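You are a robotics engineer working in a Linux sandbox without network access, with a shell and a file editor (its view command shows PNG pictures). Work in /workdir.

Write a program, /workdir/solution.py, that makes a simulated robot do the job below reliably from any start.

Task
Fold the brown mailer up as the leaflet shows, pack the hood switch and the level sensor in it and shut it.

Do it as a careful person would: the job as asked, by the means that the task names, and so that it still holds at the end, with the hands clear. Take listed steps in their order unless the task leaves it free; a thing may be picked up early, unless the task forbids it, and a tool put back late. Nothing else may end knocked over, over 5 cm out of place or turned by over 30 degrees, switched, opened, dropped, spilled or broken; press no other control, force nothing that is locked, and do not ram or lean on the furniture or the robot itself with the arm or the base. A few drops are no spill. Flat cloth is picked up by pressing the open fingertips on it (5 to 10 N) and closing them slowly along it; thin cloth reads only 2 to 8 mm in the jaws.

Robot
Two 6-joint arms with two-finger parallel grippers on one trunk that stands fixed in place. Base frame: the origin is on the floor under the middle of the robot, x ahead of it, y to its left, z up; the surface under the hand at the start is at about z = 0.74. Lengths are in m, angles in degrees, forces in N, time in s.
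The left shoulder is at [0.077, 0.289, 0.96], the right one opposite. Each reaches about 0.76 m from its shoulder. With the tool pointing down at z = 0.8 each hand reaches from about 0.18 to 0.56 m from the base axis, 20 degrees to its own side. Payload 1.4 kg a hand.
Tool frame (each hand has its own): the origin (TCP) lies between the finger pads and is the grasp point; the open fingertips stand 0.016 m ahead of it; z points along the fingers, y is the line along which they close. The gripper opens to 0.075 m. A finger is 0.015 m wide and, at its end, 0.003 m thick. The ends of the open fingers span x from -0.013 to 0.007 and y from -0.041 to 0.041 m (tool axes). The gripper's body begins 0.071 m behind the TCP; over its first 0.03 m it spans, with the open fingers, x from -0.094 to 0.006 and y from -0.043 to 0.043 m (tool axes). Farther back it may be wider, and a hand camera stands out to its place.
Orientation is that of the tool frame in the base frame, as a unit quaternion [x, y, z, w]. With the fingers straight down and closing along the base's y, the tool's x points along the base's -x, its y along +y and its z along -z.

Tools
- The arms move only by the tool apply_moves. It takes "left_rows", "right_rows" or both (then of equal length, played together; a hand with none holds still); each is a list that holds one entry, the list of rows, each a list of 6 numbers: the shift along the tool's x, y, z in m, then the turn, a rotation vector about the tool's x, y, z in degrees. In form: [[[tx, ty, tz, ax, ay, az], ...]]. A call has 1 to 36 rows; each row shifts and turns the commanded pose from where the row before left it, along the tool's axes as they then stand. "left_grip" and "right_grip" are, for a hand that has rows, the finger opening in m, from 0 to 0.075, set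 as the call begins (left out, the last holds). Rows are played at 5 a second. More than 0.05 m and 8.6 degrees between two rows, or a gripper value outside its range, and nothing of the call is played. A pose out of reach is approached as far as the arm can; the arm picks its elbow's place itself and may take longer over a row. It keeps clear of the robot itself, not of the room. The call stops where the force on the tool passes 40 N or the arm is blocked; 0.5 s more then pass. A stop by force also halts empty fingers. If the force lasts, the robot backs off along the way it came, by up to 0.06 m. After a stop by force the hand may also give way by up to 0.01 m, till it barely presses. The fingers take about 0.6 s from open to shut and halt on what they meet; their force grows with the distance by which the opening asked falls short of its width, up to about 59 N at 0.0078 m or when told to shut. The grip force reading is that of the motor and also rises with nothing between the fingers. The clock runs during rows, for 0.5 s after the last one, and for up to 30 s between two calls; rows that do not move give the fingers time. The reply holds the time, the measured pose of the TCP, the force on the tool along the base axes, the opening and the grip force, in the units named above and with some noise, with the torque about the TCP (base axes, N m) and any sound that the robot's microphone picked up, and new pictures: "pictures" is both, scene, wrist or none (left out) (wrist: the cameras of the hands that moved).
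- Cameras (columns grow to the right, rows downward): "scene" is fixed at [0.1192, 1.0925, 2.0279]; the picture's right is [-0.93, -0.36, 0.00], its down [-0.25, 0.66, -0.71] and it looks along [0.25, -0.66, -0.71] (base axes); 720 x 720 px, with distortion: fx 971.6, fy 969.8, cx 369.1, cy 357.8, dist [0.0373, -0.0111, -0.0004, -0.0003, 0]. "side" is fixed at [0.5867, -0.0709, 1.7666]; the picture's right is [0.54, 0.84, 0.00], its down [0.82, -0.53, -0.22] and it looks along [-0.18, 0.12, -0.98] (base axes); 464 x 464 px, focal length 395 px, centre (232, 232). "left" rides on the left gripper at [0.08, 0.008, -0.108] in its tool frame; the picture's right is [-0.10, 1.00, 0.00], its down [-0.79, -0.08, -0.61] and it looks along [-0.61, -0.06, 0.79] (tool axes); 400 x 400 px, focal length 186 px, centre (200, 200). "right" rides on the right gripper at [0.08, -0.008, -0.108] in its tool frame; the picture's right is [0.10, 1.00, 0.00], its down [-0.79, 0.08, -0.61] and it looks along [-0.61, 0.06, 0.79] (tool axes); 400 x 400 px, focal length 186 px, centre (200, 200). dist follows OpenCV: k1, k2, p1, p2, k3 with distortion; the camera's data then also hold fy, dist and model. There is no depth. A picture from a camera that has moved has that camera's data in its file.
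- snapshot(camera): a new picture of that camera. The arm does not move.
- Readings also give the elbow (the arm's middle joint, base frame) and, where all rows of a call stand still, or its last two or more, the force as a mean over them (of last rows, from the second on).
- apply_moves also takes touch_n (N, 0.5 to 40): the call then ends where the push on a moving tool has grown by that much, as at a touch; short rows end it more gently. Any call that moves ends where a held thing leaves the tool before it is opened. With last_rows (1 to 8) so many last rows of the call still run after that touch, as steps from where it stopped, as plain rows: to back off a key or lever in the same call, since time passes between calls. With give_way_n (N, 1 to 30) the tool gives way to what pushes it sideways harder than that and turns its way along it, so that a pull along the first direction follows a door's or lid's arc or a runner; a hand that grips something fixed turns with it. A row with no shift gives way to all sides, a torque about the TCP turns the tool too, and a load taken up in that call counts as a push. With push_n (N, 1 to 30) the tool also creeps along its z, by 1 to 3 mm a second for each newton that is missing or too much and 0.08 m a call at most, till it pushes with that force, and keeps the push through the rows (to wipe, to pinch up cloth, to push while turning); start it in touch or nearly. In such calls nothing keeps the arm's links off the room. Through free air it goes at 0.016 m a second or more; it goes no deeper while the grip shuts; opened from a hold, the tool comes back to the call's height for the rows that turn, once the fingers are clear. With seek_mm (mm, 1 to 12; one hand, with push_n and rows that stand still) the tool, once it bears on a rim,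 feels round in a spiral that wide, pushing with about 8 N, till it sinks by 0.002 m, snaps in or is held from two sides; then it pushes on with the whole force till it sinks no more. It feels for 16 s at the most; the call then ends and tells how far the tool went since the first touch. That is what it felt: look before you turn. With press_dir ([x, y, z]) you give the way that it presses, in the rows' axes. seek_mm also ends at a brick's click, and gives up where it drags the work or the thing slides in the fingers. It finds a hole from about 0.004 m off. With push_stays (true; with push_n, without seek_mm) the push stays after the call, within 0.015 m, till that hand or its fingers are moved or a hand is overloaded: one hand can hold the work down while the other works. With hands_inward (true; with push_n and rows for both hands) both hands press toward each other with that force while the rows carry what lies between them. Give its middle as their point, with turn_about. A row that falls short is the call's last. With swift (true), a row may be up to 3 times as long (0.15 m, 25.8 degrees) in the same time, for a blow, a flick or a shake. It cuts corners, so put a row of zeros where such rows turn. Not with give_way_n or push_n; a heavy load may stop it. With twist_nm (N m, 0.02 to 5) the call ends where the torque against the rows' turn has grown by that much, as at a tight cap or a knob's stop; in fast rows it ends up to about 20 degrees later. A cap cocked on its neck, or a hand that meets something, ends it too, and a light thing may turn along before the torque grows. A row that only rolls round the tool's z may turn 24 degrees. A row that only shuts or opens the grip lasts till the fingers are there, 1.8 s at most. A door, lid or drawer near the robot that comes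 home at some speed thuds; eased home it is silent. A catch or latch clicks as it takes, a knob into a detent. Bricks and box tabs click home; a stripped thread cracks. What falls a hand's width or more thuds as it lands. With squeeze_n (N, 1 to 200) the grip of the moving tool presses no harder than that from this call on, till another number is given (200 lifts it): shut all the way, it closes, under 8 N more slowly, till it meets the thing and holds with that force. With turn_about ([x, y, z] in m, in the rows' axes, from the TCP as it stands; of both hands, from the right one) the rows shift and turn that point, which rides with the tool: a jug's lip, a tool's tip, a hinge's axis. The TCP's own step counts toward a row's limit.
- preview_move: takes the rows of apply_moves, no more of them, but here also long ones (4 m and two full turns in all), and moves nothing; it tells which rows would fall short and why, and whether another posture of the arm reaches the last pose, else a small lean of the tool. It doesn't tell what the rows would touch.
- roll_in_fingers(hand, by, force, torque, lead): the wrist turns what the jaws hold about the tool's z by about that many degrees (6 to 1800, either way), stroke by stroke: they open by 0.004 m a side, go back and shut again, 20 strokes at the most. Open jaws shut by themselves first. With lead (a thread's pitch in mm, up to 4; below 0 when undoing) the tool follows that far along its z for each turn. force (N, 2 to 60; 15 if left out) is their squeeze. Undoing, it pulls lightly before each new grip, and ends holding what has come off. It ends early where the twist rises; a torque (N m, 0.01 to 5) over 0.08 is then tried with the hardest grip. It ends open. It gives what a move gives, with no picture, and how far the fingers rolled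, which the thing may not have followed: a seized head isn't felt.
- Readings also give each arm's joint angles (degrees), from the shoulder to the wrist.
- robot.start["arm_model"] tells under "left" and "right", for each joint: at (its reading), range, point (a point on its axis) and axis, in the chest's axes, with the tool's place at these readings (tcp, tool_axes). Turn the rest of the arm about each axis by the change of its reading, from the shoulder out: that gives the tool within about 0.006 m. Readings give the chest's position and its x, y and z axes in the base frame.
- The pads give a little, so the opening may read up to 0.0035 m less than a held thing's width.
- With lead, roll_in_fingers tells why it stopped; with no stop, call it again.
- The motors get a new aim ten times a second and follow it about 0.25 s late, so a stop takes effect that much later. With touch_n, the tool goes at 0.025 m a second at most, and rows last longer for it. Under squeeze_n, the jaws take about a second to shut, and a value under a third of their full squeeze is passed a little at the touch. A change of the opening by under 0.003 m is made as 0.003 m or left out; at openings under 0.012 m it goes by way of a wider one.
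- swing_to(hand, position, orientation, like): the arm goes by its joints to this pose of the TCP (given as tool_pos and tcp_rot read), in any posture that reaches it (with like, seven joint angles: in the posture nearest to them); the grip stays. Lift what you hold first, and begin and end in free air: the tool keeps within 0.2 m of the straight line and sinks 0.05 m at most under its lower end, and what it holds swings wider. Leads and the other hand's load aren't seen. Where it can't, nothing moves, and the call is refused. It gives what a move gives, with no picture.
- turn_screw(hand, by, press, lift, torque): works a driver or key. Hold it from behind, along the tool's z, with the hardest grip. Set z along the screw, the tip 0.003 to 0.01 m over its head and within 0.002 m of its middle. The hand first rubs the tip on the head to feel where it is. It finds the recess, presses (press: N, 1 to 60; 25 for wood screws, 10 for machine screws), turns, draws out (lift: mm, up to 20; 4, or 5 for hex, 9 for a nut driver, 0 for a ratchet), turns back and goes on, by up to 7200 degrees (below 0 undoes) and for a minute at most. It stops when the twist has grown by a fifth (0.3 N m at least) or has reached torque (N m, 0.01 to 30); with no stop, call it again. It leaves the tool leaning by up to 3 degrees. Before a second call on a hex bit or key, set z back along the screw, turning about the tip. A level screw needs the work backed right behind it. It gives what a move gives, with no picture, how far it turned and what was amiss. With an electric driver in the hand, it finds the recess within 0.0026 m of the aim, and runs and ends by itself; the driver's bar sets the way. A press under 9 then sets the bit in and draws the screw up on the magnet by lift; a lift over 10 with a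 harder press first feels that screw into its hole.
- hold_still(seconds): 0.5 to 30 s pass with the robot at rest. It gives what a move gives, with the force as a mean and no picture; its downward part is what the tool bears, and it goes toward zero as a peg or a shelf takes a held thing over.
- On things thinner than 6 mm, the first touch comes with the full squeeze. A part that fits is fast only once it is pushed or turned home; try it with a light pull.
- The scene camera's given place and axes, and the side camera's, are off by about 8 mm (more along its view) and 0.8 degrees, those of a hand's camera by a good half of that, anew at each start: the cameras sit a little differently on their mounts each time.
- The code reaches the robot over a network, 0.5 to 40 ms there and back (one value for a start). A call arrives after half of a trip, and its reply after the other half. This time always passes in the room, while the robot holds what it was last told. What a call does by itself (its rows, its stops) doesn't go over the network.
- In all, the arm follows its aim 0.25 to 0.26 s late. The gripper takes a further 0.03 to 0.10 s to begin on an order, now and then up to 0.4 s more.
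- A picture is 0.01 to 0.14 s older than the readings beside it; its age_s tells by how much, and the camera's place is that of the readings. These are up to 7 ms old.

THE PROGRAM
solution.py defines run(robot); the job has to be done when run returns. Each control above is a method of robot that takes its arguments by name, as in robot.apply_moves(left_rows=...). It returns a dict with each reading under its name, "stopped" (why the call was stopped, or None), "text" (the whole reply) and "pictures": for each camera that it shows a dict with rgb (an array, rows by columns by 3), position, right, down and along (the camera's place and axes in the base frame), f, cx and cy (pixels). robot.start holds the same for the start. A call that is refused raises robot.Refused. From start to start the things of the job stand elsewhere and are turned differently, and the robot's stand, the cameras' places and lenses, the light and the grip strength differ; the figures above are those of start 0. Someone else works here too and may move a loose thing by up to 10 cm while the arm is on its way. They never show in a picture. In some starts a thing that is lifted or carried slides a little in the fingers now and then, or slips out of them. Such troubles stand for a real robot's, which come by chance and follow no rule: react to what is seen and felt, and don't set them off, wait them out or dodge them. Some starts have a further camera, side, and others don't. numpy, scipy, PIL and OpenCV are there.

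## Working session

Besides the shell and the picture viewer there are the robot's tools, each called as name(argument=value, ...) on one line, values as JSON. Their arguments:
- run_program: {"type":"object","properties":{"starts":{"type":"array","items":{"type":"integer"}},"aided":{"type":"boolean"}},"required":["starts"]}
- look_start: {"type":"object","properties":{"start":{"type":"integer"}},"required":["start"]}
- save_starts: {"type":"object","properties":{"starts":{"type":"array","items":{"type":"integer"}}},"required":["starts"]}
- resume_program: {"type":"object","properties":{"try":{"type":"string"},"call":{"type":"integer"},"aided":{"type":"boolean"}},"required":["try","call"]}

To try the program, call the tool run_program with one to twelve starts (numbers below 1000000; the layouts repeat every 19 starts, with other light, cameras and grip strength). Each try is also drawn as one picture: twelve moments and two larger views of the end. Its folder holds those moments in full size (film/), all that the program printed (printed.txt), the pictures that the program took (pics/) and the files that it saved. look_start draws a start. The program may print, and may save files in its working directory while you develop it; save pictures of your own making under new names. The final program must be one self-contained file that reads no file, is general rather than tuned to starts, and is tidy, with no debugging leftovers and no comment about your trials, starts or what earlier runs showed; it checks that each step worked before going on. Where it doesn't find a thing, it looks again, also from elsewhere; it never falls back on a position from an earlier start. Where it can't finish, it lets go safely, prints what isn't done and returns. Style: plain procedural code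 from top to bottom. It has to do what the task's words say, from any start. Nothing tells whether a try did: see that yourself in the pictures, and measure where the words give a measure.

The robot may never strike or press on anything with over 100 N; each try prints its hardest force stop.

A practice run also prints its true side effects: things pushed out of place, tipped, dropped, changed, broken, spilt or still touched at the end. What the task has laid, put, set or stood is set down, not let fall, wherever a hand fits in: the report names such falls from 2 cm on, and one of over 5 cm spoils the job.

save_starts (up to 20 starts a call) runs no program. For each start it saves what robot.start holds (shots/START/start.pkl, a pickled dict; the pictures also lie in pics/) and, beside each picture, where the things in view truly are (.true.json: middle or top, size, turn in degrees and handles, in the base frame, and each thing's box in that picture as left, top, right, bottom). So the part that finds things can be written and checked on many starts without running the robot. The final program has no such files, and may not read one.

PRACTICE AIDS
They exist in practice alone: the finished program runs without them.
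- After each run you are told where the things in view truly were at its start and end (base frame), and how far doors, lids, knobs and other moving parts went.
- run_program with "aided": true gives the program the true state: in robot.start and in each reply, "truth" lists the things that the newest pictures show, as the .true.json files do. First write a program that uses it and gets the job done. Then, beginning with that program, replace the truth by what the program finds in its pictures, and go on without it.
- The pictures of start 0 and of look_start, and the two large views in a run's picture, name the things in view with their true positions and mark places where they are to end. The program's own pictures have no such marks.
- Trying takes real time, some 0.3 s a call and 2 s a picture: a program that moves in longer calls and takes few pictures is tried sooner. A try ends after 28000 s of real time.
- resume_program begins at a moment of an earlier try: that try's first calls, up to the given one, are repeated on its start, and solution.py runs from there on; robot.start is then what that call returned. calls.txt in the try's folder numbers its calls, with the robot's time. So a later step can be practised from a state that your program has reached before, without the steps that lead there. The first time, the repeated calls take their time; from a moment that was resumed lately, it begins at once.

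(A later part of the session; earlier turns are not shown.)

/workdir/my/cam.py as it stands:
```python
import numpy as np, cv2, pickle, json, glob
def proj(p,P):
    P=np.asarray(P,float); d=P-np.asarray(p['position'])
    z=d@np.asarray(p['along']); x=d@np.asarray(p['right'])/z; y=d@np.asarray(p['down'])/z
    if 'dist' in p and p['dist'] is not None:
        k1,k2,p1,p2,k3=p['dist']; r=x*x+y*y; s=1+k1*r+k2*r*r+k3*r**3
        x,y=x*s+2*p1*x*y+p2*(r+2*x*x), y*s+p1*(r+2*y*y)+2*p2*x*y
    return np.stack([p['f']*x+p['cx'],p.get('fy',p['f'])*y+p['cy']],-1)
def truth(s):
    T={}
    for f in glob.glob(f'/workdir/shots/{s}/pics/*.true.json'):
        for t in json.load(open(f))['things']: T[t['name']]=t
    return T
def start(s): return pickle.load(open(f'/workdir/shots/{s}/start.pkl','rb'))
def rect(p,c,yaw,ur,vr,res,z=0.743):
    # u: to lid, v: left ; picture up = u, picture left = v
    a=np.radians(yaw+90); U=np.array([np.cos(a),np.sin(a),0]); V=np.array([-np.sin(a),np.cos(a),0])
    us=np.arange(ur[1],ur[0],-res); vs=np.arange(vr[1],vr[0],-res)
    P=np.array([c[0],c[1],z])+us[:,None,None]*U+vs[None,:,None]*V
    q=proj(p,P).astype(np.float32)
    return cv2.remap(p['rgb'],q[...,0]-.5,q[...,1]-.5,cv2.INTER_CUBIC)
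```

```bash
cd /workdir; cat my/core.py my/calib.py
```

```text
import numpy as np, cv2, pickle, time, json
from types import SimpleNamespace
from scipy.spatial.transform import Rotation as Rot
from scipy.ndimage import map_coordinates
np.set_printoptions(precision=4,suppress=True,linewidth=170)
HANDS=('left','right'); SIDE={'left':1,'right':-1}
JOINTS=[0,1,3,4,5,6]
STIFF=np.array([80,80,80,10,10,10.])
PLAY=np.radians([0.15,0.09,0.02,0.09,0.09,0.08])
DOWN=np.diag([-1.,1,-1])
S=SimpleNamespace(dry=False,log=[],cmds=[])
class Stuck(Exception): pass
def pose(p=(0,0,0),R=None):
    T=np.eye(4);T[:3,3]=p
    if R is not None: T[:3,:3]=R
    return T
def inv(T):
    R=T[:3,:3].T;return pose(-R@T[:3,3],R)
def rv(v): return cv2.Rodrigues(np.asarray(v,float))[0]
def logR(R): return Rot.from_matrix(R).as_rotvec()
def rx(a): return rv([np.radians(a),0,0])
def ry(a): return rv([0,np.radians(a),0])
def rz(a): return rv([0,0,np.radians(a)])
def tf(T,P): return np.asarray(P)@T[:3,:3].T+T[:3,3]
def unit(v): return np.asarray(v,float)/np.linalg.norm(v)
def gap(A,B): return np.r_[A[:3,3]-B[:3,3],logR(A[:3,:3]@B[:3,:3].T)]
def diff(A,B): return gap(A,B)*np.r_[[1000]*3,[57.3]*3]
def between(A,B,n):
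    w=logR(A[:3,:3].T@B[:3,:3])
    return [pose(A[:3,3]+(B[:3,3]-A[:3,3])*k/n,A[:3,:3]@rv(w*k/n)) for k in range(1,n+1)]
def read_pose(r,h): return pose(r[h+'_tool_pos'],Rot.from_quat(r[h+'_tcp_rot']).as_matrix())
def read_arm(start,h):
    m=start['arm_model'][h];c=np.array(start['chest position'])
    ax=np.array(m['axis'])[JOINTS];ax/=np.linalg.norm(ax,axis=1)[:,None]
    K=np.array([np.cross(np.eye(3),a) for a in ax])
    return dict(q0=np.radians(np.array(m['at'])[JOINTS]),lim=np.radians(np.array(m['range'])[JOINTS]),pt=np.array(m['point'])[JOINTS]+c,ax=ax,K=K,K2=K@K,
       T0=pose(np.array(m['tcp'])+c,Rot.from_matrix(np.array(m['tool_axes']).T).as_matrix()))
def chain(h,q):
    A=S.arm[h];a=(q-A['q0'])[:,None,None];Rs=np.eye(3)+np.sin(a)*A['K']+(1-np.cos(a))*A['K2']
    R=np.eye(3);t=np.zeros(3);ps=np.empty((6,3));ax=np.empty((6,3))
    for i in range(6):
        ps[i]=R@A['pt'][i]+t;ax[i]=R@A['ax'][i];R=R@Rs[i];t=ps[i]-R@A['pt'][i]
    T=pose(t,R)@A['T0']
    return T,np.vstack([np.cross(ax,T[:3,3]-ps).T,ax.T]),ps
def fk(h,q): return chain(h,q)[0]
WEIGHT=np.r_[1,1,1,.2,.2,.2]
def ik(h,T,q=None):
    A=S.arm[h];q=np.radians([20,30,90,50,90,0.]) if q is None else q
    for _ in range(40):
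        F,Jm,_p=chain(h,q)
        e=np.r_[T[:3,3]-F[:3,3],cv2.Rodrigues(T[:3,:3]@F[:3,:3].T)[0].ravel()]*WEIGHT
        if np.linalg.norm(e)<2e-5: break
        Jm=Jm*WEIGHT[:,None]
        d=np.linalg.solve(Jm.T@Jm+2e-5*np.eye(6),Jm.T@e)
        q=np.clip(q+d*min(1,0.4/max(abs(d))),A['lim'][:,0],A['lim'][:,1])
    return q,np.linalg.norm(e)
def band(h,q):
    T,Jm,ps=chain(h,q);ax=Jm[3:].T;m=T[:3,3]-0.1*T[:3,2]-0.04*T[:3,0]
    lev=lambda j,p: ax[j,1]*(p-ps[j])[0]-ax[j,0]*(p-ps[j])[1]
    g2=0.9*lev(1,ps[2])+0.8*lev(1,ps[3])+1.2*lev(1,m);g3=0.8*lev(2,ps[3])+1.2*lev(2,m)
    w=[0.44,0.5+1.25*abs(g2),0.6+1.0*abs(g3),1.15+4*abs(lev(3,m)),1.03+4*abs(lev(4,m)),0.95]
    return np.radians(w),np.radians([0,-0.1-0.15*g2,-0.18,0,0,0])
def take(r):
    S.n+=1;S.r=r;S.clicks=getattr(S,'clicks',0)+('click' in str(r.get('heard')))
    for h in HANDS:
        q=ik(h,read_pose(r,h),np.radians(np.array(r[h+'_joint angles'])[JOINTS]))[0]
        S.read[h]=q;S.lag[h]=ik(h,S.cmd[h],q)[0]-q
        w,o=band(h,q);S.slack[h]=-PLAY*np.clip((S.lag[h]-o)/w,-1,1)
    if 'truth' in r: S.truth.update({t['name'].replace('brown mailer ',''):dict(t,n=S.n) for t in r['truth']})
    if S.n>0: keep()
def keep():
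    import os;os.makedirs('st',exist_ok=True)
    d={k:v for k,v in vars(S).items() if k not in('robot','log','dry','cmds')};d['r']={k:v for k,v in S.r.items() if k not in('pictures','truth')}
    pickle.dump(d,open(f'st/{S.n}.pkl','wb'))
def joints(h): return S.read[h]+S.off[h]+S.slack[h]
def tool(h): return fk(h,joints(h))
def begin(robot):
    S.robot=robot;r=robot.start;S.n=-1;S.truth={}
    S.arm={h:read_arm(r,h) for h in HANDS};S.cmd={h:read_pose(r,h) for h in HANDS}
    S.off={h:np.zeros(6) for h in HANDS};S.read={};S.lag={};S.slack={};S.mount={};S.goal={}
    for h in HANDS: S.mount[h]=inv(read_pose(r,h))@cam_pose(r['pictures'][h])
    take(r)
def swing(h,T):
    r=S.robot.swing_to(hand=h,position=T[:3,3].tolist(),orientation=Rot.from_matrix(T[:3,:3]).as_quat().tolist());S.cmd[h]=T;take(r)
def to_row(A,B):
    D=inv(A)@B;return np.r_[D[:3,3],np.degrees(logR(D[:3,:3]))].tolist()
def play(P,**kw):
    if S.dry:
        for h in P:
            S.cmds+=[(h,T,kw.get(h+'_grip',S.r[h+'_gripper_width'])) for T in P[h]]
            if h in S.goal: S.read[h]=ik(h,S.goal[h][0],joints(h))[0]-S.off[h];S.slack[h]=0*S.off[h]
            S.cmd[h]=P[h][-1]
            if h+'_grip' in kw: S.r[h+'_gripper_width']=kw[h+'_grip']
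        return True
    N=max(len(v) for v in P.values());pics=kw.pop('pictures',None)
    P={h:v+[v[-1]]*(N-len(v)) for h,v in P.items()}
    for i in range(0,N,36):
        a=dict(kw)
        for h in P:
            seq=[S.cmd[h]]+P[h][i:i+36]
            a[h+'_rows']=[[to_row(x,y) for x,y in zip(seq,seq[1:])]];S.cmd[h]=seq[-1]
        if pics and i+36>=N: a['pictures']=pics
        r=S.robot.apply_moves(**a)
        if r['stopped'] and 'left the tool' in r['stopped']:
            print('SLIP',S.n+1,r['stopped'][:34]);k=i+int(r['stopped'].split('row ')[1].split()[0])-1
            rest={h:P[h][k:] if h in P else [S.cmd[h]] for h in HANDS};P=rest
            for h in P: S.cmd[h]=read_pose(r,h)
            take(r)
            n=max(int(max(np.linalg.norm(e[:3])/48,np.linalg.norm(e[3:])/8.4))+1 for e in[diff(rest[h][0],S.cmd[h]) for h in P])
            if 'heard' in r: print('SOUND',S.n,r['heard'])
            return play({h:between(S.cmd[h],rest[h][0],n)+rest[h][1:] for h in P},**kw)
        bad=r['stopped'] or 'out of reach' in r['text']
        if bad:
            print('STOPPED',S.n+1,r['stopped'],[l for l in r['text'].split('\n') if 'out of reach' in l])
            for h in (HANDS if r['stopped'] else P): S.cmd[h]=read_pose(r,h)
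        take(r)
        if 'out of reach' in r['text']: raise Stuck('reach')
        for k in r:
            if 'sound' in k or 'heard' in k: print('SOUND',S.n,k,r[k])
        if bad: return False
    return True
def aims(h,way,step,turn):
    """way: poses, or (pose, force) pairs."""
    q=joints(h);cur=fk(h,q);w,o=band(h,q);f0=S.goal.get(h,(None,np.zeros(6)))[1];f0=np.r_[f0,np.zeros(6-len(f0))]
    d=np.clip((S.lag[h]-o-chain(h,q)[1].T@f0/STIFF)/w,-1,1);out=[];prev=S.cmd[h]
    for item in way:
        T,f=item if isinstance(item,tuple) else (item,np.zeros(6));f=np.r_[f,np.zeros(6-len(f))]
        e=diff(T,cur);m=max(1,int(np.ceil(max(np.linalg.norm(e[:3])/1000/step,np.linalg.norm(e[3:])/turn,np.linalg.norm(f-f0)/3))))
        for i,X in enumerate(between(cur,T,m)):
            b,err=ik(h,X,q)
            if err>1e-3: raise Stuck('IK %s %.4f %s'%(h,err,np.degrees(b).round()))
            S.log.append((h,b,X))
            w,o=band(h,b);k=np.clip(abs(b-q)/np.radians(0.12),0,1);d=(1-k)*d+k*np.sign(b-q);q=b
            load=chain(h,b)[1].T@(f0+(f-f0)*(i+1)/m)/STIFF
            X=fk(h,b-S.off[h]+o+(w+PLAY)*d+load);e=diff(X,prev)
            out+=between(prev,X,int(max(np.linalg.norm(e[:3])/48,np.linalg.norm(e[3:])/8.4))+1);prev=X
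        cur=T;f0=f
    S.goal[h]=(cur,f0)
    return out
def go(left=None,right=None,step=0.025,turn=6,rest=1,**kw):
    P={h:aims(h,t if isinstance(t,list) else [t],step,turn) for h,t in(('left',left),('right',right)) if t is not None}
    return play({h:v+[v[-1]]*rest for h,v in P.items()},**kw)
def grip(h,w,n=3,**kw): return play({h:[S.cmd[h]]*n},**{h+'_grip':w},**kw)
def let_go(h,w,n=3):
    """Takes the load off the arm and opens the fingers where they stand."""
    X=fk(h,S.read[h]+band(h,joints(h))[1]);e=diff(X,S.cmd[h]);S.goal[h]=(tool(h),np.zeros(6))
    P=between(S.cmd[h],X,int(max(np.linalg.norm(e[:3])/48,np.linalg.norm(e[3:])/8.4))+1)
    return play({h:P+[X]*n},**{h+'_grip':min(w,.075)},squeeze_n=200)
def cam_pose(p): return pose(p['position'],Rot.from_matrix(np.c_[p['right'],p['down'],p['along']]).as_matrix())
def snap(c):
    if S.dry: return
    r=S.robot.snapshot(camera=c);S.n+=1
    if 'truth' in r: S.truth.update({t['name'].replace('brown mailer ',''):dict(t,n=S.n) for t in r['truth']})
    p=dict(r['pictures'][c]);p['T']=tool(c)@S.mount[c] if c in HANDS else cam_pose(p)
    keep()
    return p
def checkpoint(name=''):
    pickle.dump({k:v for k,v in vars(S).items() if k!='robot'},open(f'state_{S.n}.pkl','wb'));print('CHECKPOINT',S.n,name,'t',S.r['time_s'])
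def restore(robot,f):
    vars(S).update(pickle.load(open('/workdir/runs/'+f,'rb')));S.robot=robot
SHORT={'front wall':'F','back wall':'B','left front ear':'lfe','right front ear':'rfe','left back ear':'lbe','right back ear':'rbe','left outer wall':'lo','left wall top':'lt','left inner wall':'li','right outer wall':'ro','right wall top':'rt','right inner wall':'ri','lid':'lid','left lid wing':'lw','right lid wing':'rw','tuck flap':'tuck'}
def angles():
    m=S.truth.get('brown mailer',{});
    return '#%d M%s,%s,t%s '%(S.n,[round(x*1000) for x in m.get('centre',[])],m.get('yaw'),m.get('tilt'))+' '.join('%s=%.0f%s'%(s,S.truth[k]['now'],'' if S.truth[k]['n']>=S.n else '?') for k,s in SHORT.items() if k in S.truth and abs(S.truth[k]['now'])>0.4)
from core import *
from blank import fitflat, tips_in_cam, tip_px
TIP=np.array([0.0063,0,0.0157])
def calibrate(M,views):
    """views: hand -> list of (q, picture, blank in camera)."""
    prior=np.r_[np.radians([1,1,1,2,2,2.5]),[.005]*3,np.radians([.5]*3)];prior=np.r_[prior,prior,.03,.03,.002,.1]
    x=np.zeros(28);M0=M.copy();mount0=dict(S.mount)
    tips={}
    for h in HANDS:
        t=[tips_in_cam(p,p['rgb'].mean(2),mount0[h][1,:3],0.0796) for q,p,T in views[h]]
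        tips[h]=np.median([a for a,e in t if e<0.0025],0)
    def res(x):
        M=pose(M0[:3,3]+x[24:27],rz(np.degrees(x[27]))@M0[:3,:3]);out=[x/prior];E=[]
        for i,h in enumerate(HANDS):
            y=x[12*i:12*i+12];X=mount0[h]@pose(y[6:9],rv(y[9:12]))
            for q,p,T in views[h]:
                e=gap(fk(h,q+y[:6]),M@inv(T)@inv(X));out.append(e/np.r_[[.0007]*3,[.003]*3]);E.append(e)
            out.append((tf(X,tips[h])-TIP)/0.0005)
        return np.concatenate(out),M,np.array(E)
    for it in range(4):
        r=res(x)[0];J=np.stack([(res(x+np.eye(28)[k]*1e-5)[0]-r)/1e-5 for k in range(28)],1)
        w=1/(1+(r/3)**2) if it>1 else np.ones(len(r))
        x=x-np.linalg.solve((J.T*w)@J,(J.T*w)@r)
    r,M,E=res(x)
    for i,h in enumerate(HANDS):
        y=x[12*i:12*i+12];S.off[h]=y[:6];S.mount[h]=mount0[h]@pose(y[6:9],rv(y[9:12]))
        print(h,'off',np.degrees(y[:6]).round(1),'cam',(y[6:9]*1000).round(1))
    print('calib rms',(E.std(0)*np.r_[[1000]*3,[57.3]*3]).round(2),'M',M[:3,3],np.degrees(logR(M[:3,:3]))[2])
    return M
PARK={h:pose([0.3,SIDE[h]*0.36,0.93],DOWN) for h in HANDS}
def setup(robot):
    begin(robot)
    m=S.truth['brown mailer'];M=pose([*m['centre'][:2],0.7428],rz(m['yaw']+90))
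    for h in HANDS: swing(h,PARK[h])
    views={}
    for h in HANDS:
        s=SIDE[h];views[h]=[]
        for p,az,le,ro in(([-.02,.10,.13],80,15,0),([-.02,.12,.09],45,15,-20),([0,.04,.1],60,5,20),([-.04,.0,.12],20,10,0),([0.0,.08,.1],0,10,-25)):
            T=pose(M[:3,3]+np.array(p)*[1,s,1],rz(-s*az)@ry(-le)@rx(s*ro)@DOWN)
            go(**{h:T},step=0.035,turn=7.5,rest=2);p=snap(h)
            B,k,e=fitflat(p,inv(p['T'])@M,(30,25,20,15,8,4,3,2,2))
            if k>100 and e<0.4: views[h].append((joints(h),p,B))
            else: print('bad view',k,e)
        go(**{h:PARK[h]},step=0.04,turn=8)
    S.M=calibrate(M,views);S.M[2,3]-=0.0028
    checkpoint('calibrated')
def at(p,R,tip=(0,0,0.016)):
    """Tool pose (base frame) with that tool point at p of the mailer frame."""
    return S.M@pose(np.asarray(p,float)-R@np.asarray(tip),R)
def where(h,tip=(0,0,0.016)): return (tf(inv(S.M)@tool(h),tip)*1000).round(1)

def push(p,R,tip,f):
    """Pose with a force (mailer frame) that acts at that tool point."""
    T=at(p,R,tip);F=S.M[:3,:3]@np.asarray(f,float)
    return T,np.r_[F,np.cross(T[:3,:3]@np.asarray(tip),F)]
def state(h): return 'w%.1f f%.1f'%(S.r[h+'_gripper_width']*1000,S.r[h+'_gripper_force'])
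def frame(y,z): y=unit(y);z=unit(z);return np.c_[np.cross(y,z),y,z]
def cs(a): return np.cos(np.radians(a)),np.sin(np.radians(a))
def wrench(T,F=(0,0,0),tip=(0,0,0),M=(0,0,0)):
    F=S.M[:3,:3]@np.asarray(F,float)
    return T,np.r_[F,np.cross(T[:3,:3]@np.asarray(tip,float),F)+S.M[:3,:3]@np.asarray(M,float)]
def true_M():
    m=S.truth['brown mailer'];return pose([*m['centre'][:2],S.M[2,3]],rz(m['yaw']+90))
def felt(h): return 'F%s M%s'%(np.round(S.r[h+'_contact_force'],1),np.round(S.r[h+'_moment'],2))
```

```bash
cd /workdir; cat my/box.py my/design.py my/ops.py
```

```text
from calib import *
X,Y,Z=np.eye(3)
MID=0.0014
PANELS={'front':('base',-X,.049),'back':('base',X,.049),'lid':('back',X,.1042),'tuck':('lid',X,.198)}
for h,s in SIDE.items():
    PANELS.update({h+' front ear':('front',s*Y,.085),h+' back ear':('back',s*Y,.085),h+' wing':('lid',s*Y,.077),
      h+' outer':('base',s*Y,.0882),h+' top':(h+' outer',s*Y,.1432),h+' inner':(h+' top',s*Y,.1502)})
TRUE={'front':'front wall','back':'back wall','lid':'lid','tuck':'tuck flap'}
for h in HANDS: TRUE.update({h+' front ear':h+' front ear',h+' back ear':h+' back ear',h+' wing':h+' lid wing',h+' outer':h+' outer wall',h+' top':h+' wall top',h+' inner':h+' inner wall'})
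def panel(name,A):
    if name=='base': return np.eye(4)
    parent,d,r=PANELS[name];R=rv(np.cross(d,Z)*np.radians(A.get(name,0)));p=d*r+Z*MID
    return panel(parent,A)@pose(p-R@p,R)
def axis(name,A): return panel(name,A)[:3,:3]@np.cross(PANELS[name][1],Z)
def grasp(p,z,y,cam,tip=(0,0,.016)):
    R=frame(y,z)
    if R[:,0]@cam<0: R=R@rz(180)
    return pose(np.asarray(p,float)-R@np.asarray(tip),R)
def true_A(): return {k:S.truth[v]['now'] for k,v in TRUE.items() if v in S.truth}
def tips(h):
    w=S.r[h+'_gripper_width'];return '%s %s'%(where(h,(.004,-w/2,.016)),where(h,(.004,w/2,.016)))
def dry(run,M=None):
    S.dry=True;S.log=[]
    try: run(None)
    except Stuck as e: print('STUCK',e)
    for h in HANDS:
        Q=np.array([q for k,q,T in S.log if k==h])
        if len(Q): L=S.arm[h]['lim'];print(h,'margins',np.degrees(np.minimum(Q-L[:,0],L[:,1]-Q).min(0)).round(),'shelf',round(min(shelf(T,w) for k,T,w in S.cmds if k==h)*1000))

CENTRE={'base':(0,0),'front':(-76.3,0),'back':(76.7,0),'lid':(151.4,0),'tuck':(222.8,0)}
for h,s in SIDE.items(): CENTRE.update({h+' front ear':(-75,106.1*s),h+' back ear':(75,106.1*s),h+' outer':(0,116*s),h+' top':(0,146.8*s),h+' inner':(0,176.8*s),h+' wing':(151.8,96.6*s)})
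def truth_pose(truth=None):
    truth=truth or S.truth;n=max(t['n'] for t in truth.values());A={k:truth[v]['now'] for k,v in TRUE.items() if v in truth};P=[];Q=[]
    for k,v in dict(TRUE,base='brown mailer').items():
        if v in truth and truth[v]['n']==n: P.append(tf(panel(k,A),np.r_[CENTRE[k],1.4]/1000)[:2]);Q.append(truth[v]['centre'][:2])
    P=np.array(P);Q=np.array(Q);p=P-P.mean(0);q=Q-Q.mean(0)
    a=np.degrees(np.arctan2((p[:,0]*q[:,1]-p[:,1]*q[:,0]).sum(),(p*q).sum()))
    return pose([*(Q.mean(0)-rz(a)[:2,:2]@P.mean(0)),.74],rz(a)),A
def sync():
    """Dev: take the mailer's state from the truth."""
    if S.dry: return
    T,A=truth_pose()
    if not hasattr(S,'bias'): S.bias=S.M@inv(T)
    S.M=S.bias@T;S.A=A
def about(p,w): R=rv(w);return pose(p-R@p,R)
def sh(v): return pose(np.asarray(v,float))
def straddle(h,name,side,edge,tilt,cam,lean,press=18,squeeze=12,c=.010,M=.2):
    parent,d,r=PANELS[name];k=np.cross(d,Z);a0=S.A.get(name,0)
    w=min(.075,c+(edge-r)*cs(a0)[0]+.005);p=d*(r-c)+np.asarray(side)+Z*.002
    G=grasp(p+d*w/2,-Z+np.asarray(tilt),d,cam,(.004,0,.016));tip=tf(inv(G),p)
    T=lambda a,dz=0: S.M@sh(Z*dz)@about(p,k*np.radians(a))@G
    go(**{h:T(-2,.03+(edge-r)*cs(a0)[1]),h+'_grip':w},step=.035,turn=8)
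    go(**{h:T(-2,.003)},step=.01)
    go(**{h:[wrench(T(-2,-.001),-2*Z,tip),wrench(T(-2,-.001),-press*Z,tip)]},step=.002);print('pressed',tips(h))
    grip(h,0.03,n=7,squeeze_n=squeeze);print(state(h),tips(h))
    for b in np.linspace(0,lean,9)[1:].reshape(4,2):
        go(**{h:[wrench(T(a),-press*Z,tip,k*M*min(1,a/25)) for a in b]},turn=8,rest=0);print(tips(h),state(h),angles().split(',t')[-1])
    snap(h)
    w=min(.075,S.r[h+'_gripper_width']+.008)
    grip(h,w,n=4,squeeze_n=200)
    go(**{h:[T(lean),S.M@sh((Z*cs(lean)[0]-d*cs(lean)[1])*.01)@inv(S.M)@T(lean),T(lean/2,.06)]});sync();print(angles())
    snap(h)
def fold(h,name,G,a0,a1,opening=.02,squeeze=25,M=.2,N=3,back=.05):
    T=lambda a,s=0: S.M@panel(name,dict(S.A,**{name:a}))@G@sh(-Z*s)
    k=axis(name,S.A)
    go(**{h:T(a0,back),h+'_grip':opening},step=.035,turn=8)
    go(**{h:T(a0)},step=.012);print('at',where(h),angles());snap(h)
    grip(h,0.0,n=7,squeeze_n=squeeze);print(state(h),felt(h),angles())
    for a in a1:
        go(**{h:[wrench(T(b),-N*Z,(0,0,.016),k*M) for b in np.linspace(a0,a,int(abs(a-a0)/6)+2)[1:]]},turn=6);a0=a
        print(a,'err',diff(tool(h),T(a)).round(1),state(h),felt(h),angles())
    snap(h);snap('scene')
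    return T
def nip(h,name,side,edge,cam,lean,t=0,press=8,squeeze=18,M=.3,steps=4,roll=-1.5):
    parent,d,r=PANELS[name];k=np.cross(d,Z);r+=.0033;c=.004
    w=c+edge-r+.004;p=d*(r-c)+np.asarray(side)+Z*.002
    G=grasp(p+d*w/2,-Z-unit(cam)*np.tan(np.radians(t)),d,cam,(.002,0,.016));tip=tf(inv(G),p)
    T=lambda a,dz=0: S.M@sh(Z*dz)@about(p,k*np.radians(a))@G
    go(**{h:T(roll,.03),h+'_grip':w},step=.035,turn=8,squeeze_n=200)
    go(**{h:T(roll,.003)},step=.01)
    go(**{h:[wrench(T(roll,-.001),-2*Z,tip),wrench(T(roll,-.001),-press*Z,tip)]},step=.002);print('pressed',tips(h))
    grip(h,0.03,n=7,squeeze_n=squeeze);print(state(h),tips(h))
    if not S.dry: w=S.r[h+'_gripper_width']
    p=p+d*(c+edge-r+.004-w)/2*[1,1,0];tip=tf(inv(G),p)
    for b in np.linspace(0,lean,2*steps+1)[1:].reshape(steps,2):
        go(**{h:[wrench(T(a),-press*Z,tip,k*M*min(1,a/25)) for a in b]},turn=8,rest=0);print(tips(h),state(h),felt(h),angles().split(',t')[-1])
    snap(h)
    grip(h,w+.01,n=4,squeeze_n=200)
    n=Z*cs(lean)[0]-d*cs(lean)[1]
    go(**{h:[T(lean),S.M@sh(n*.015)@inv(S.M)@T(lean),S.M@sh(-d*.03)@inv(S.M)@T(lean/2,.05)]});sync();print(angles())
    snap(h)
def wedge(d): return np.interp(d,[0,.048,.059,.066,.1],[-.003,-.047,-.066,-.09,-.094])
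def thick(d): return np.interp(d,[0,.012,.042,.06],[.003,.004,.012,.027])
def hand_points(w):
    P=[]
    for s in(-1,1):
        for d in(.012,.03,.048,.066,.087):
            for x in(.006,wedge(d),wedge(d)/2):
                for y in(0,thick(d)): P.append([x,s*(w/2+y),.016-d])
    P+=[[x,y,z] for x in(-.094,-.044,.006) for y in(-.045,0,.045) for z in(-.071,-.088)]
    P+=[[x,y,z] for x in(.065,.1) for y in(-.022,.022) for z in(-.128,-.095)]+[[.035,0,-.125]]
    P+=[[-.044+.034*cs(a)[0],.034*cs(a)[1],z] for a in range(0,360,45) for z in(-.14,-.18,-.22)]
    return np.array(P)
def room(h,T,w,q=None):
    """Joint margin (degrees), clearance over the table and from the shelf (mm)."""
    q,e=ik(h,T,q);L=S.arm[h]['lim'];m=np.degrees(np.minimum(q-L[:,0],L[:,1]-q)).min() if e<5e-4 else -1000*e
    P=tf(T,hand_points(w));shelf=np.maximum(P[:,0]-.165,np.maximum(P[:,2]-.86,.79-P[:,2])).min()
    return np.array([m,(P[:,2].min()-.74)*1000,shelf*1000]),q
def along(h,poses,w):
    q=None;out=[]
    for T in poses: m,q=room(h,T,w,q);out.append(m)
    return np.min(out,0)
def shelf(T,w):
    P=tf(T,hand_points(w));return np.maximum(P[:,0]-.165,np.maximum(P[:,2]-.86,.79-P[:,2])).min()
"""Offline: clearances of the hand against the panels."""
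from box import *
import cam as _cam
def mirror(P): return [(u,-v) for u,v in P[::-1]]
def whole(P): return P+mirror(P)
SHAPE={'base':whole([(-49,88),(49,88)]),
 'front':whole([(-93,0),(-94.5,5.5),(-98.5,9.5),(-104.2,11.3),(-104.2,85),(-49,85)]),
 'back':whole([(49,85),(104.2,85)]),'lid':whole([(104.2,77),(198,77)]),
 'tuck':whole([(198,73),(228,72.7),(238,69.7),(245,62.5),(247.7,52)])}
_S={' front ear':[(-102.3,85),(-101,105),(-86.5,130.3),(-56,130.3),(-52.3,127),(-52.3,85)],
 ' back ear':[(52.3,85),(52.3,127),(56,130.3),(86.5,130.3),(101,105),(102.3,85)],
 ' outer':[(-50.3,88.2),(-50.3,143.2),(50.3,143.2),(50.3,88.2)],' top':[(-46.2,143.2),(-46.2,150.2),(46.2,150.2),(46.2,143.2)],
 ' inner':[(-46,150.2),(-43.5,204),(-9,204),(-8,207),(8,207),(9,204),(43.5,204),(46,150.2)],
 ' wing':[(107,77),(110.5,90),(118,101.5),(130,113),(147,123.5),(176,123.5),(191.5,77)]}
for k,P in _S.items(): SHAPE['left'+k]=P;SHAPE['right'+k]=mirror(P)
def cloud(P):
    P=np.array(P,np.float32);out=[]
    for a,b in zip(P,np.roll(P,-1,0)): out+=list(np.linspace(a,b,int(np.linalg.norm(b-a)/4)+2))
    for u in np.arange(P[:,0].min(),P[:,0].max(),7):
        for v in np.arange(P[:,1].min(),P[:,1].max(),7):
            if cv2.pointPolygonTest(P,(float(u),float(v)),False)>0: out.append((u,v))
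    return np.c_[out,np.full(len(out),1.4)]/1000
CLOUD={k:cloud(P) for k,P in SHAPE.items()}
def hand_dist(P,w):
    x,y,z=P.T;d=.016-z;ay=abs(y)
    finger=np.max([w/2-ay,(ay-w/2-thick(d))*.93,x-.007,np.minimum((wedge(d)-x)*.72,np.maximum(.066-d,-.094-x)),-d,d-.09],0)
    body=np.max([ay-.045,x-.007,-.094-x,.085-d,d-.104],0)
    wrist=np.max([np.hypot(x+.044,y)-.032,.10-d,d-.26],0)
    camera=np.max([ay-.024,x-.1,.06-x,.108-d,d-.147],0)
    stick=np.max([ay-.015,x-.08,-x,.125-d,d-.15],0)
    return np.min([finger,body,wrist,camera,stick],0)
def clear(G,w,A,skip=()):
    out={k:hand_dist(tf(inv(G)@panel(k,A),C),w).min()*1000-1.4 for k,C in CLOUD.items() if k not in skip}
    k=min(out,key=out.get);return out[k],k
def hands_clear(G1,w1,G2,w2):
    P=hand_points(w1);P=np.vstack([P,(P[:,None]+P[None,::3]).reshape(-1,3)[::5]/2]);P=P[hand_dist(P,w1)<.002]
    return hand_dist(tf(inv(G2)@G1,P),w2).min()*1000
def arms():
    st=_cam.start(13);S.arm={h:read_arm(st,h) for h in HANDS}
def scan(h,path,xs,ys,yaws):
    """path: (G,w) in the mailer frame; prints joint margin (shelf clearance where it is small)."""
    for x in xs:
        line='x%.2f'%x
        for y in ys:
            line+=' |y%+.2f'%y
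            for a in yaws:
                M=pose([x,y,.74],rz(a));q=None;out=[]
                for G,w in path: m,q=room(h,M@G,w,q);out.append(m)
                m=np.min(out,0);line+=' %3.0f%s'%(max(m[0],-99),'s' if m[2]<3 else ' ')
        print(line)
def report(name,path):
    c=[clear(G,w,A,skip) for G,w,A,skip in path];low=min(tf(G,hand_points(w))[hand_points(w)[:,2]<0,2].min() for G,w,A,skip in path)
    print(name,'clear',' '.join('%.0f:%s'%(a,''.join(s[0] for s in k.split())) for a,k in c),'low %.0f'%(low*1000))
from design import *
END=np.array([.003,0,.016])
def lean(*parts):
    """Direction of a tool that leans from upright toward these (direction, degrees)."""
    return unit(-Z-sum(np.asarray(d,float)*np.tan(np.radians(a)) for d,a in parts))
def load(G,F=(0,0,0),tip=END,M=(0,0,0)): return wrench(S.M@G,F,tip,M)
def local(h): return inv(S.M)@tool(h)
def stiffness(h,tip):
    T,J,_=chain(h,joints(h));Jp=J[:3]+np.cross(J[3:].T,T[:3,:3]@tip).T;R=S.M[:3,:3]
    return R.T@np.linalg.inv(Jp/STIFF@Jp.T)@R
def miss(h,G,tip): return tf(G,tip)-tf(local(h),tip)
def press(h,G,w,force,tip=END,high=.03):
    go(**{h:S.M@sh(Z*high)@G,h+'_grip':w},step=.04,turn=8,squeeze_n=200,rest=0)
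    go(**{h:S.M@sh(Z*.003)@G},step=.012)
    go(**{h:[load(sh(-Z*.001)@G,-2*Z,tip),load(sh(-Z*.001)@G,-force*Z,tip)]},step=.002)
def rise(h,high=.06,way=Z):
    G=local(h);go(**{h:[load(G),S.M@sh(np.asarray(way)*high)@G]},step=.03)
def park(h): go(**{h:PARK[h]},step=.045,turn=8,rest=0)
def look(h=None):
    if S.dry: return
    snap(h or 'scene');sync();print(angles())
def drag(target,force=8,gain=1.1):
    start=S.M;e=gap(target,start);end=pose(start[:3,3]+gain*e[:3],rv(gain*e[3:])@start[:3,:3])
    u=np.clip((.33-(start[0,3]+end[0,3])/2)/start[0,0],-.075,.075);u=np.sign(u)*.075 if abs(u)>.035 else 0
    R={h:rz(-60*SIDE[h])@ry(-15)@DOWN for h in HANDS};tip=np.array([.005,0,.016])
    def spot(h,M,dz=0): return pose(tf(M,[u,.1*SIDE[h],.0028+dz])-R[h]@tip,R[h])
    def bear(h,M,F): return spot(h,M,-.001),np.r_[F,np.cross(R[h]@tip,F)]
    go(**{h:spot(h,start,.04) for h in HANDS},left_grip=0,right_grip=0,step=.04,turn=8,rest=0,squeeze_n=200)
    go(**{h:spot(h,start,.003) for h in HANDS},step=.012)
    go(**{h:[bear(h,start,-2*Z),bear(h,start,-force*Z)] for h in HANDS},step=.002)
    far={h:(spot(h,end)-spot(h,start))[:3,3] for h in HANDS};n=int(max(map(np.linalg.norm,far.values()))/.006)+1
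    way={h:[] for h in HANDS}
    for A,B in zip([start]+between(start,end,n),between(start,end,n)):
        for h in HANDS:
            d=(spot(h,B)-spot(h,A))[:3,3];way[h].append(bear(h,B,.4*force*d/max(np.linalg.norm(d),.001)-force*Z))
    go(**way,step=.05)
    go(**{h:[tool(h),sh(Z*.05)@tool(h)] for h in HANDS},step=.03)
    if S.dry: S.M=target
def bite(h,name,side,edge,cam,t=12,top=26,force=16,squeeze=10,c=.010,M=.1):
    """One fingertip holds the parent panel down while the other lifts the flap's edge."""
    parent,d,r=PANELS[name];k=np.cross(d,Z);a0=S.A.get(name,0)
    w=min(.075,c+(edge-r)*cs(a0)[0]+.005);p=d*(r-c)+np.asarray(side)+Z*.002
    G=grasp(p+d*w/2,lean((cam,t)),d,cam,(.004,0,.016));tip=tf(inv(G),p)
    T=lambda a: about(p,k*np.radians(a))@G
    press(h,T(-2),w,force,tip,.03+(edge-r)*cs(a0)[1]);print('pressed',tips(h))
    grip(h,0.03,n=7,squeeze_n=squeeze);print(state(h),tips(h))
    for b in np.linspace(0,top,5)[1:].reshape(2,2):
        go(**{h:[load(T(a),-force*Z,tip,k*M*min(1,a/25)) for a in b]},turn=8,rest=0);print(tips(h),state(h),angles().split(',t')[-1])
    let_go(h,S.r[h+'_gripper_width']+.012)
    go(**{h:[S.M@sh(Z*.012+d*.004)@T(top),S.M@sh(Z*.06)@T(top/2)]});sync();print(angles())
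def follow(h,path,tip,limit=8,gain=.6,rounds=2,tol=.004):
    """path: (G, force); pushes harder wherever the tip falls behind."""
    extra=np.zeros(3)
    for G,F in path:
        for _ in range(rounds):
            go(**{h:load(G,F+extra,tip)},step=.012,turn=5)
            e=miss(h,G,tip);extra+=gain*stiffness(h,tip)@e;extra*=min(1,limit/max(np.linalg.norm(extra),1e-9))
            if not S.dry: print((e*1000).round(0),extra.round(1),angles().split(',t')[-1])
            if np.linalg.norm(e)<tol: break
    return extra
def held(p,az,back,left,tip=END):
    """Tool with its tip at p, leaning toward the front wall and to the left, camera toward az (0 lid, 90 left)."""
    z=lean((-X,back),(Y,left));c=np.r_[cs(az),0];return grasp(p,z,np.cross(z,c),c,tip)
def search(score,lo,hi,n=250,seed=0):
    r=np.random.default_rng(seed);lo=np.array(lo,float);hi=np.array(hi,float);best=None
    for i in range(n):
        x=r.uniform(lo,hi) if i<n//3 else np.clip(best[1]+r.normal(size=len(lo))*(hi-lo)*.15*(1.05-i/n)*r.integers(0,2,len(lo)),lo,hi)
        m=np.array(score(x));v=-np.log(np.exp(-m/3).sum())*3
        if best is None or v>best[0]: best=(v,x,m)
    print('best',best[1].round(0),best[2].round(0));return best[1]
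def margins(h,M,G,w,A,skip=()):
    m,q=room(h,M@G,w);P=hand_points(w);P=P[P[:,2]<-.02]
    return [m[0],tf(G,P)[:,2].min()*1000,m[2]-10,clear(G,w,A,skip)[0]]
def sweep(h,name,point,R,tip,angles,w,k=.0105,limit=12,rounds=2):
    r=abs(np.dot(point,PANELS[name][1]))-PANELS[name][2];a0=S.A.get(name,0);path=[]
    for a in angles:
        B=panel(name,dict(S.A,**{name:a}));path.append((pose(tf(B,point)-R@tip,R),B[:3,2]*k/r*np.clip(a-a0,0,.45*a+5)))
    follow(h,path,tip,limit,rounds=rounds)
def ease(h,name,point,R,tip,angles):
    """Back along the arc, the push fading."""
    f=S.goal[h][1];way=[]
    for i,a in enumerate(angles):
        B=panel(name,dict(S.A,**{name:a}));way.append(load(pose(tf(B,point)-R@tip,R),B[:3,2]*np.linalg.norm(f[:3])*max(0,1-(i+1)/(len(angles)-1)),tip))
    go(**{h:way},step=.006)
def lever(h,name,side,edge,cam,t,top,force=18,squeeze=10):
    """As bite, for a flap whose edge already stands clear of the table."""
    parent,d,r=PANELS[name];k=np.cross(d,Z);a0=S.A[name];c=.070-(edge-r)*cs(a0)[0];p=d*(r-c)+np.asarray(side)+Z*.002
    G=grasp(p+d*.0375,lean((cam,t)),d,cam,(.005,0,.016));tip=tf(inv(G),p)
    T=lambda a: about(p,k*np.radians(a))@G
    press(h,T(1),.075,force,tip,.02+(edge-r)*cs(a0)[1])
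    grip(h,0.0,n=6,squeeze_n=squeeze);print(state(h),tips(h))
    for a in np.linspace(0,top,5)[1:]:
        w=S.r[h+'_gripper_width'];g=sh(T(a)[:3,:3]@tip*[0,1,0]*0)
        near=np.r_[tip[0],np.sign(tip[1])*max(w,.045)/2,tip[2]];B=T(a);B[:3,3]+=p-tf(B,near)
        go(**{h:load(B,-force*Z,near,k*.35*min(1,a/20))},turn=6,rest=2);print(tips(h),state(h),angles().split(',t')[-1])
    let_go(h,.075)
    B=local(h);go(**{h:[S.M@sh(-B[:3,2]*.03+d*.01)@B,S.M@sh(Z*.07)@T(top/2)]});sync();print(angles())
def crease(h,name,point,t,cam,start,tops,squeeze=35,N=6,k=.0105,back=.045):
    """Pinches a panel and turns it about its hinge."""
    parent,d,r=PANELS[name];G=grasp(np.r_[point,MID],-d-np.asarray(cam)*np.tan(np.radians(t)),Z,cam)
    T=lambda a,s=0: panel(name,dict(S.A,**{name:a}))@G@sh(-Z*s);ax=axis(name,S.A);a0=S.A.get(name,0)
    hinge=tf(panel(parent,S.A),d*r+(np.r_[point,0]-d*(np.r_[point,0]@d)));tip=tf(inv(T(0)),hinge)
    mid=lambda a: sh(tf(T(a0),END)-tf(T(a),END))@T(a)
    go(**{h:S.M@mid(start)@sh(-Z*back),h+'_grip':.03},step=.035,turn=8,squeeze_n=200,rest=0)
    go(**{h:S.M@mid(start)},step=.012)
    grip(h,0,n=7,squeeze_n=squeeze);print(state(h),felt(h),angles());a=start;M=0
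    for b in tops:
        way=[];up=b>a
        for c in np.linspace(a,b,int(abs(b-a)/6)+2)[1:]:
            m=k*min(c-a0,.45*c+5) if up else M*(c-b)/(a-b)
            way.append(load(T(c),-N*Z*(1+m),tip,ax*m))
        go(**{h:way},turn=6);M=m;a=b
        print(b,'err',diff(tool(h),S.M@T(b)).round(0),'M%.2f'%M,state(h),angles().split(',t')[-1],S.truth['brown mailer']['tilt'])
    let_go(h,.03);print(angles())
    go(**{h:S.M@T(a,back)},step=.015);sync();print(angles())
```

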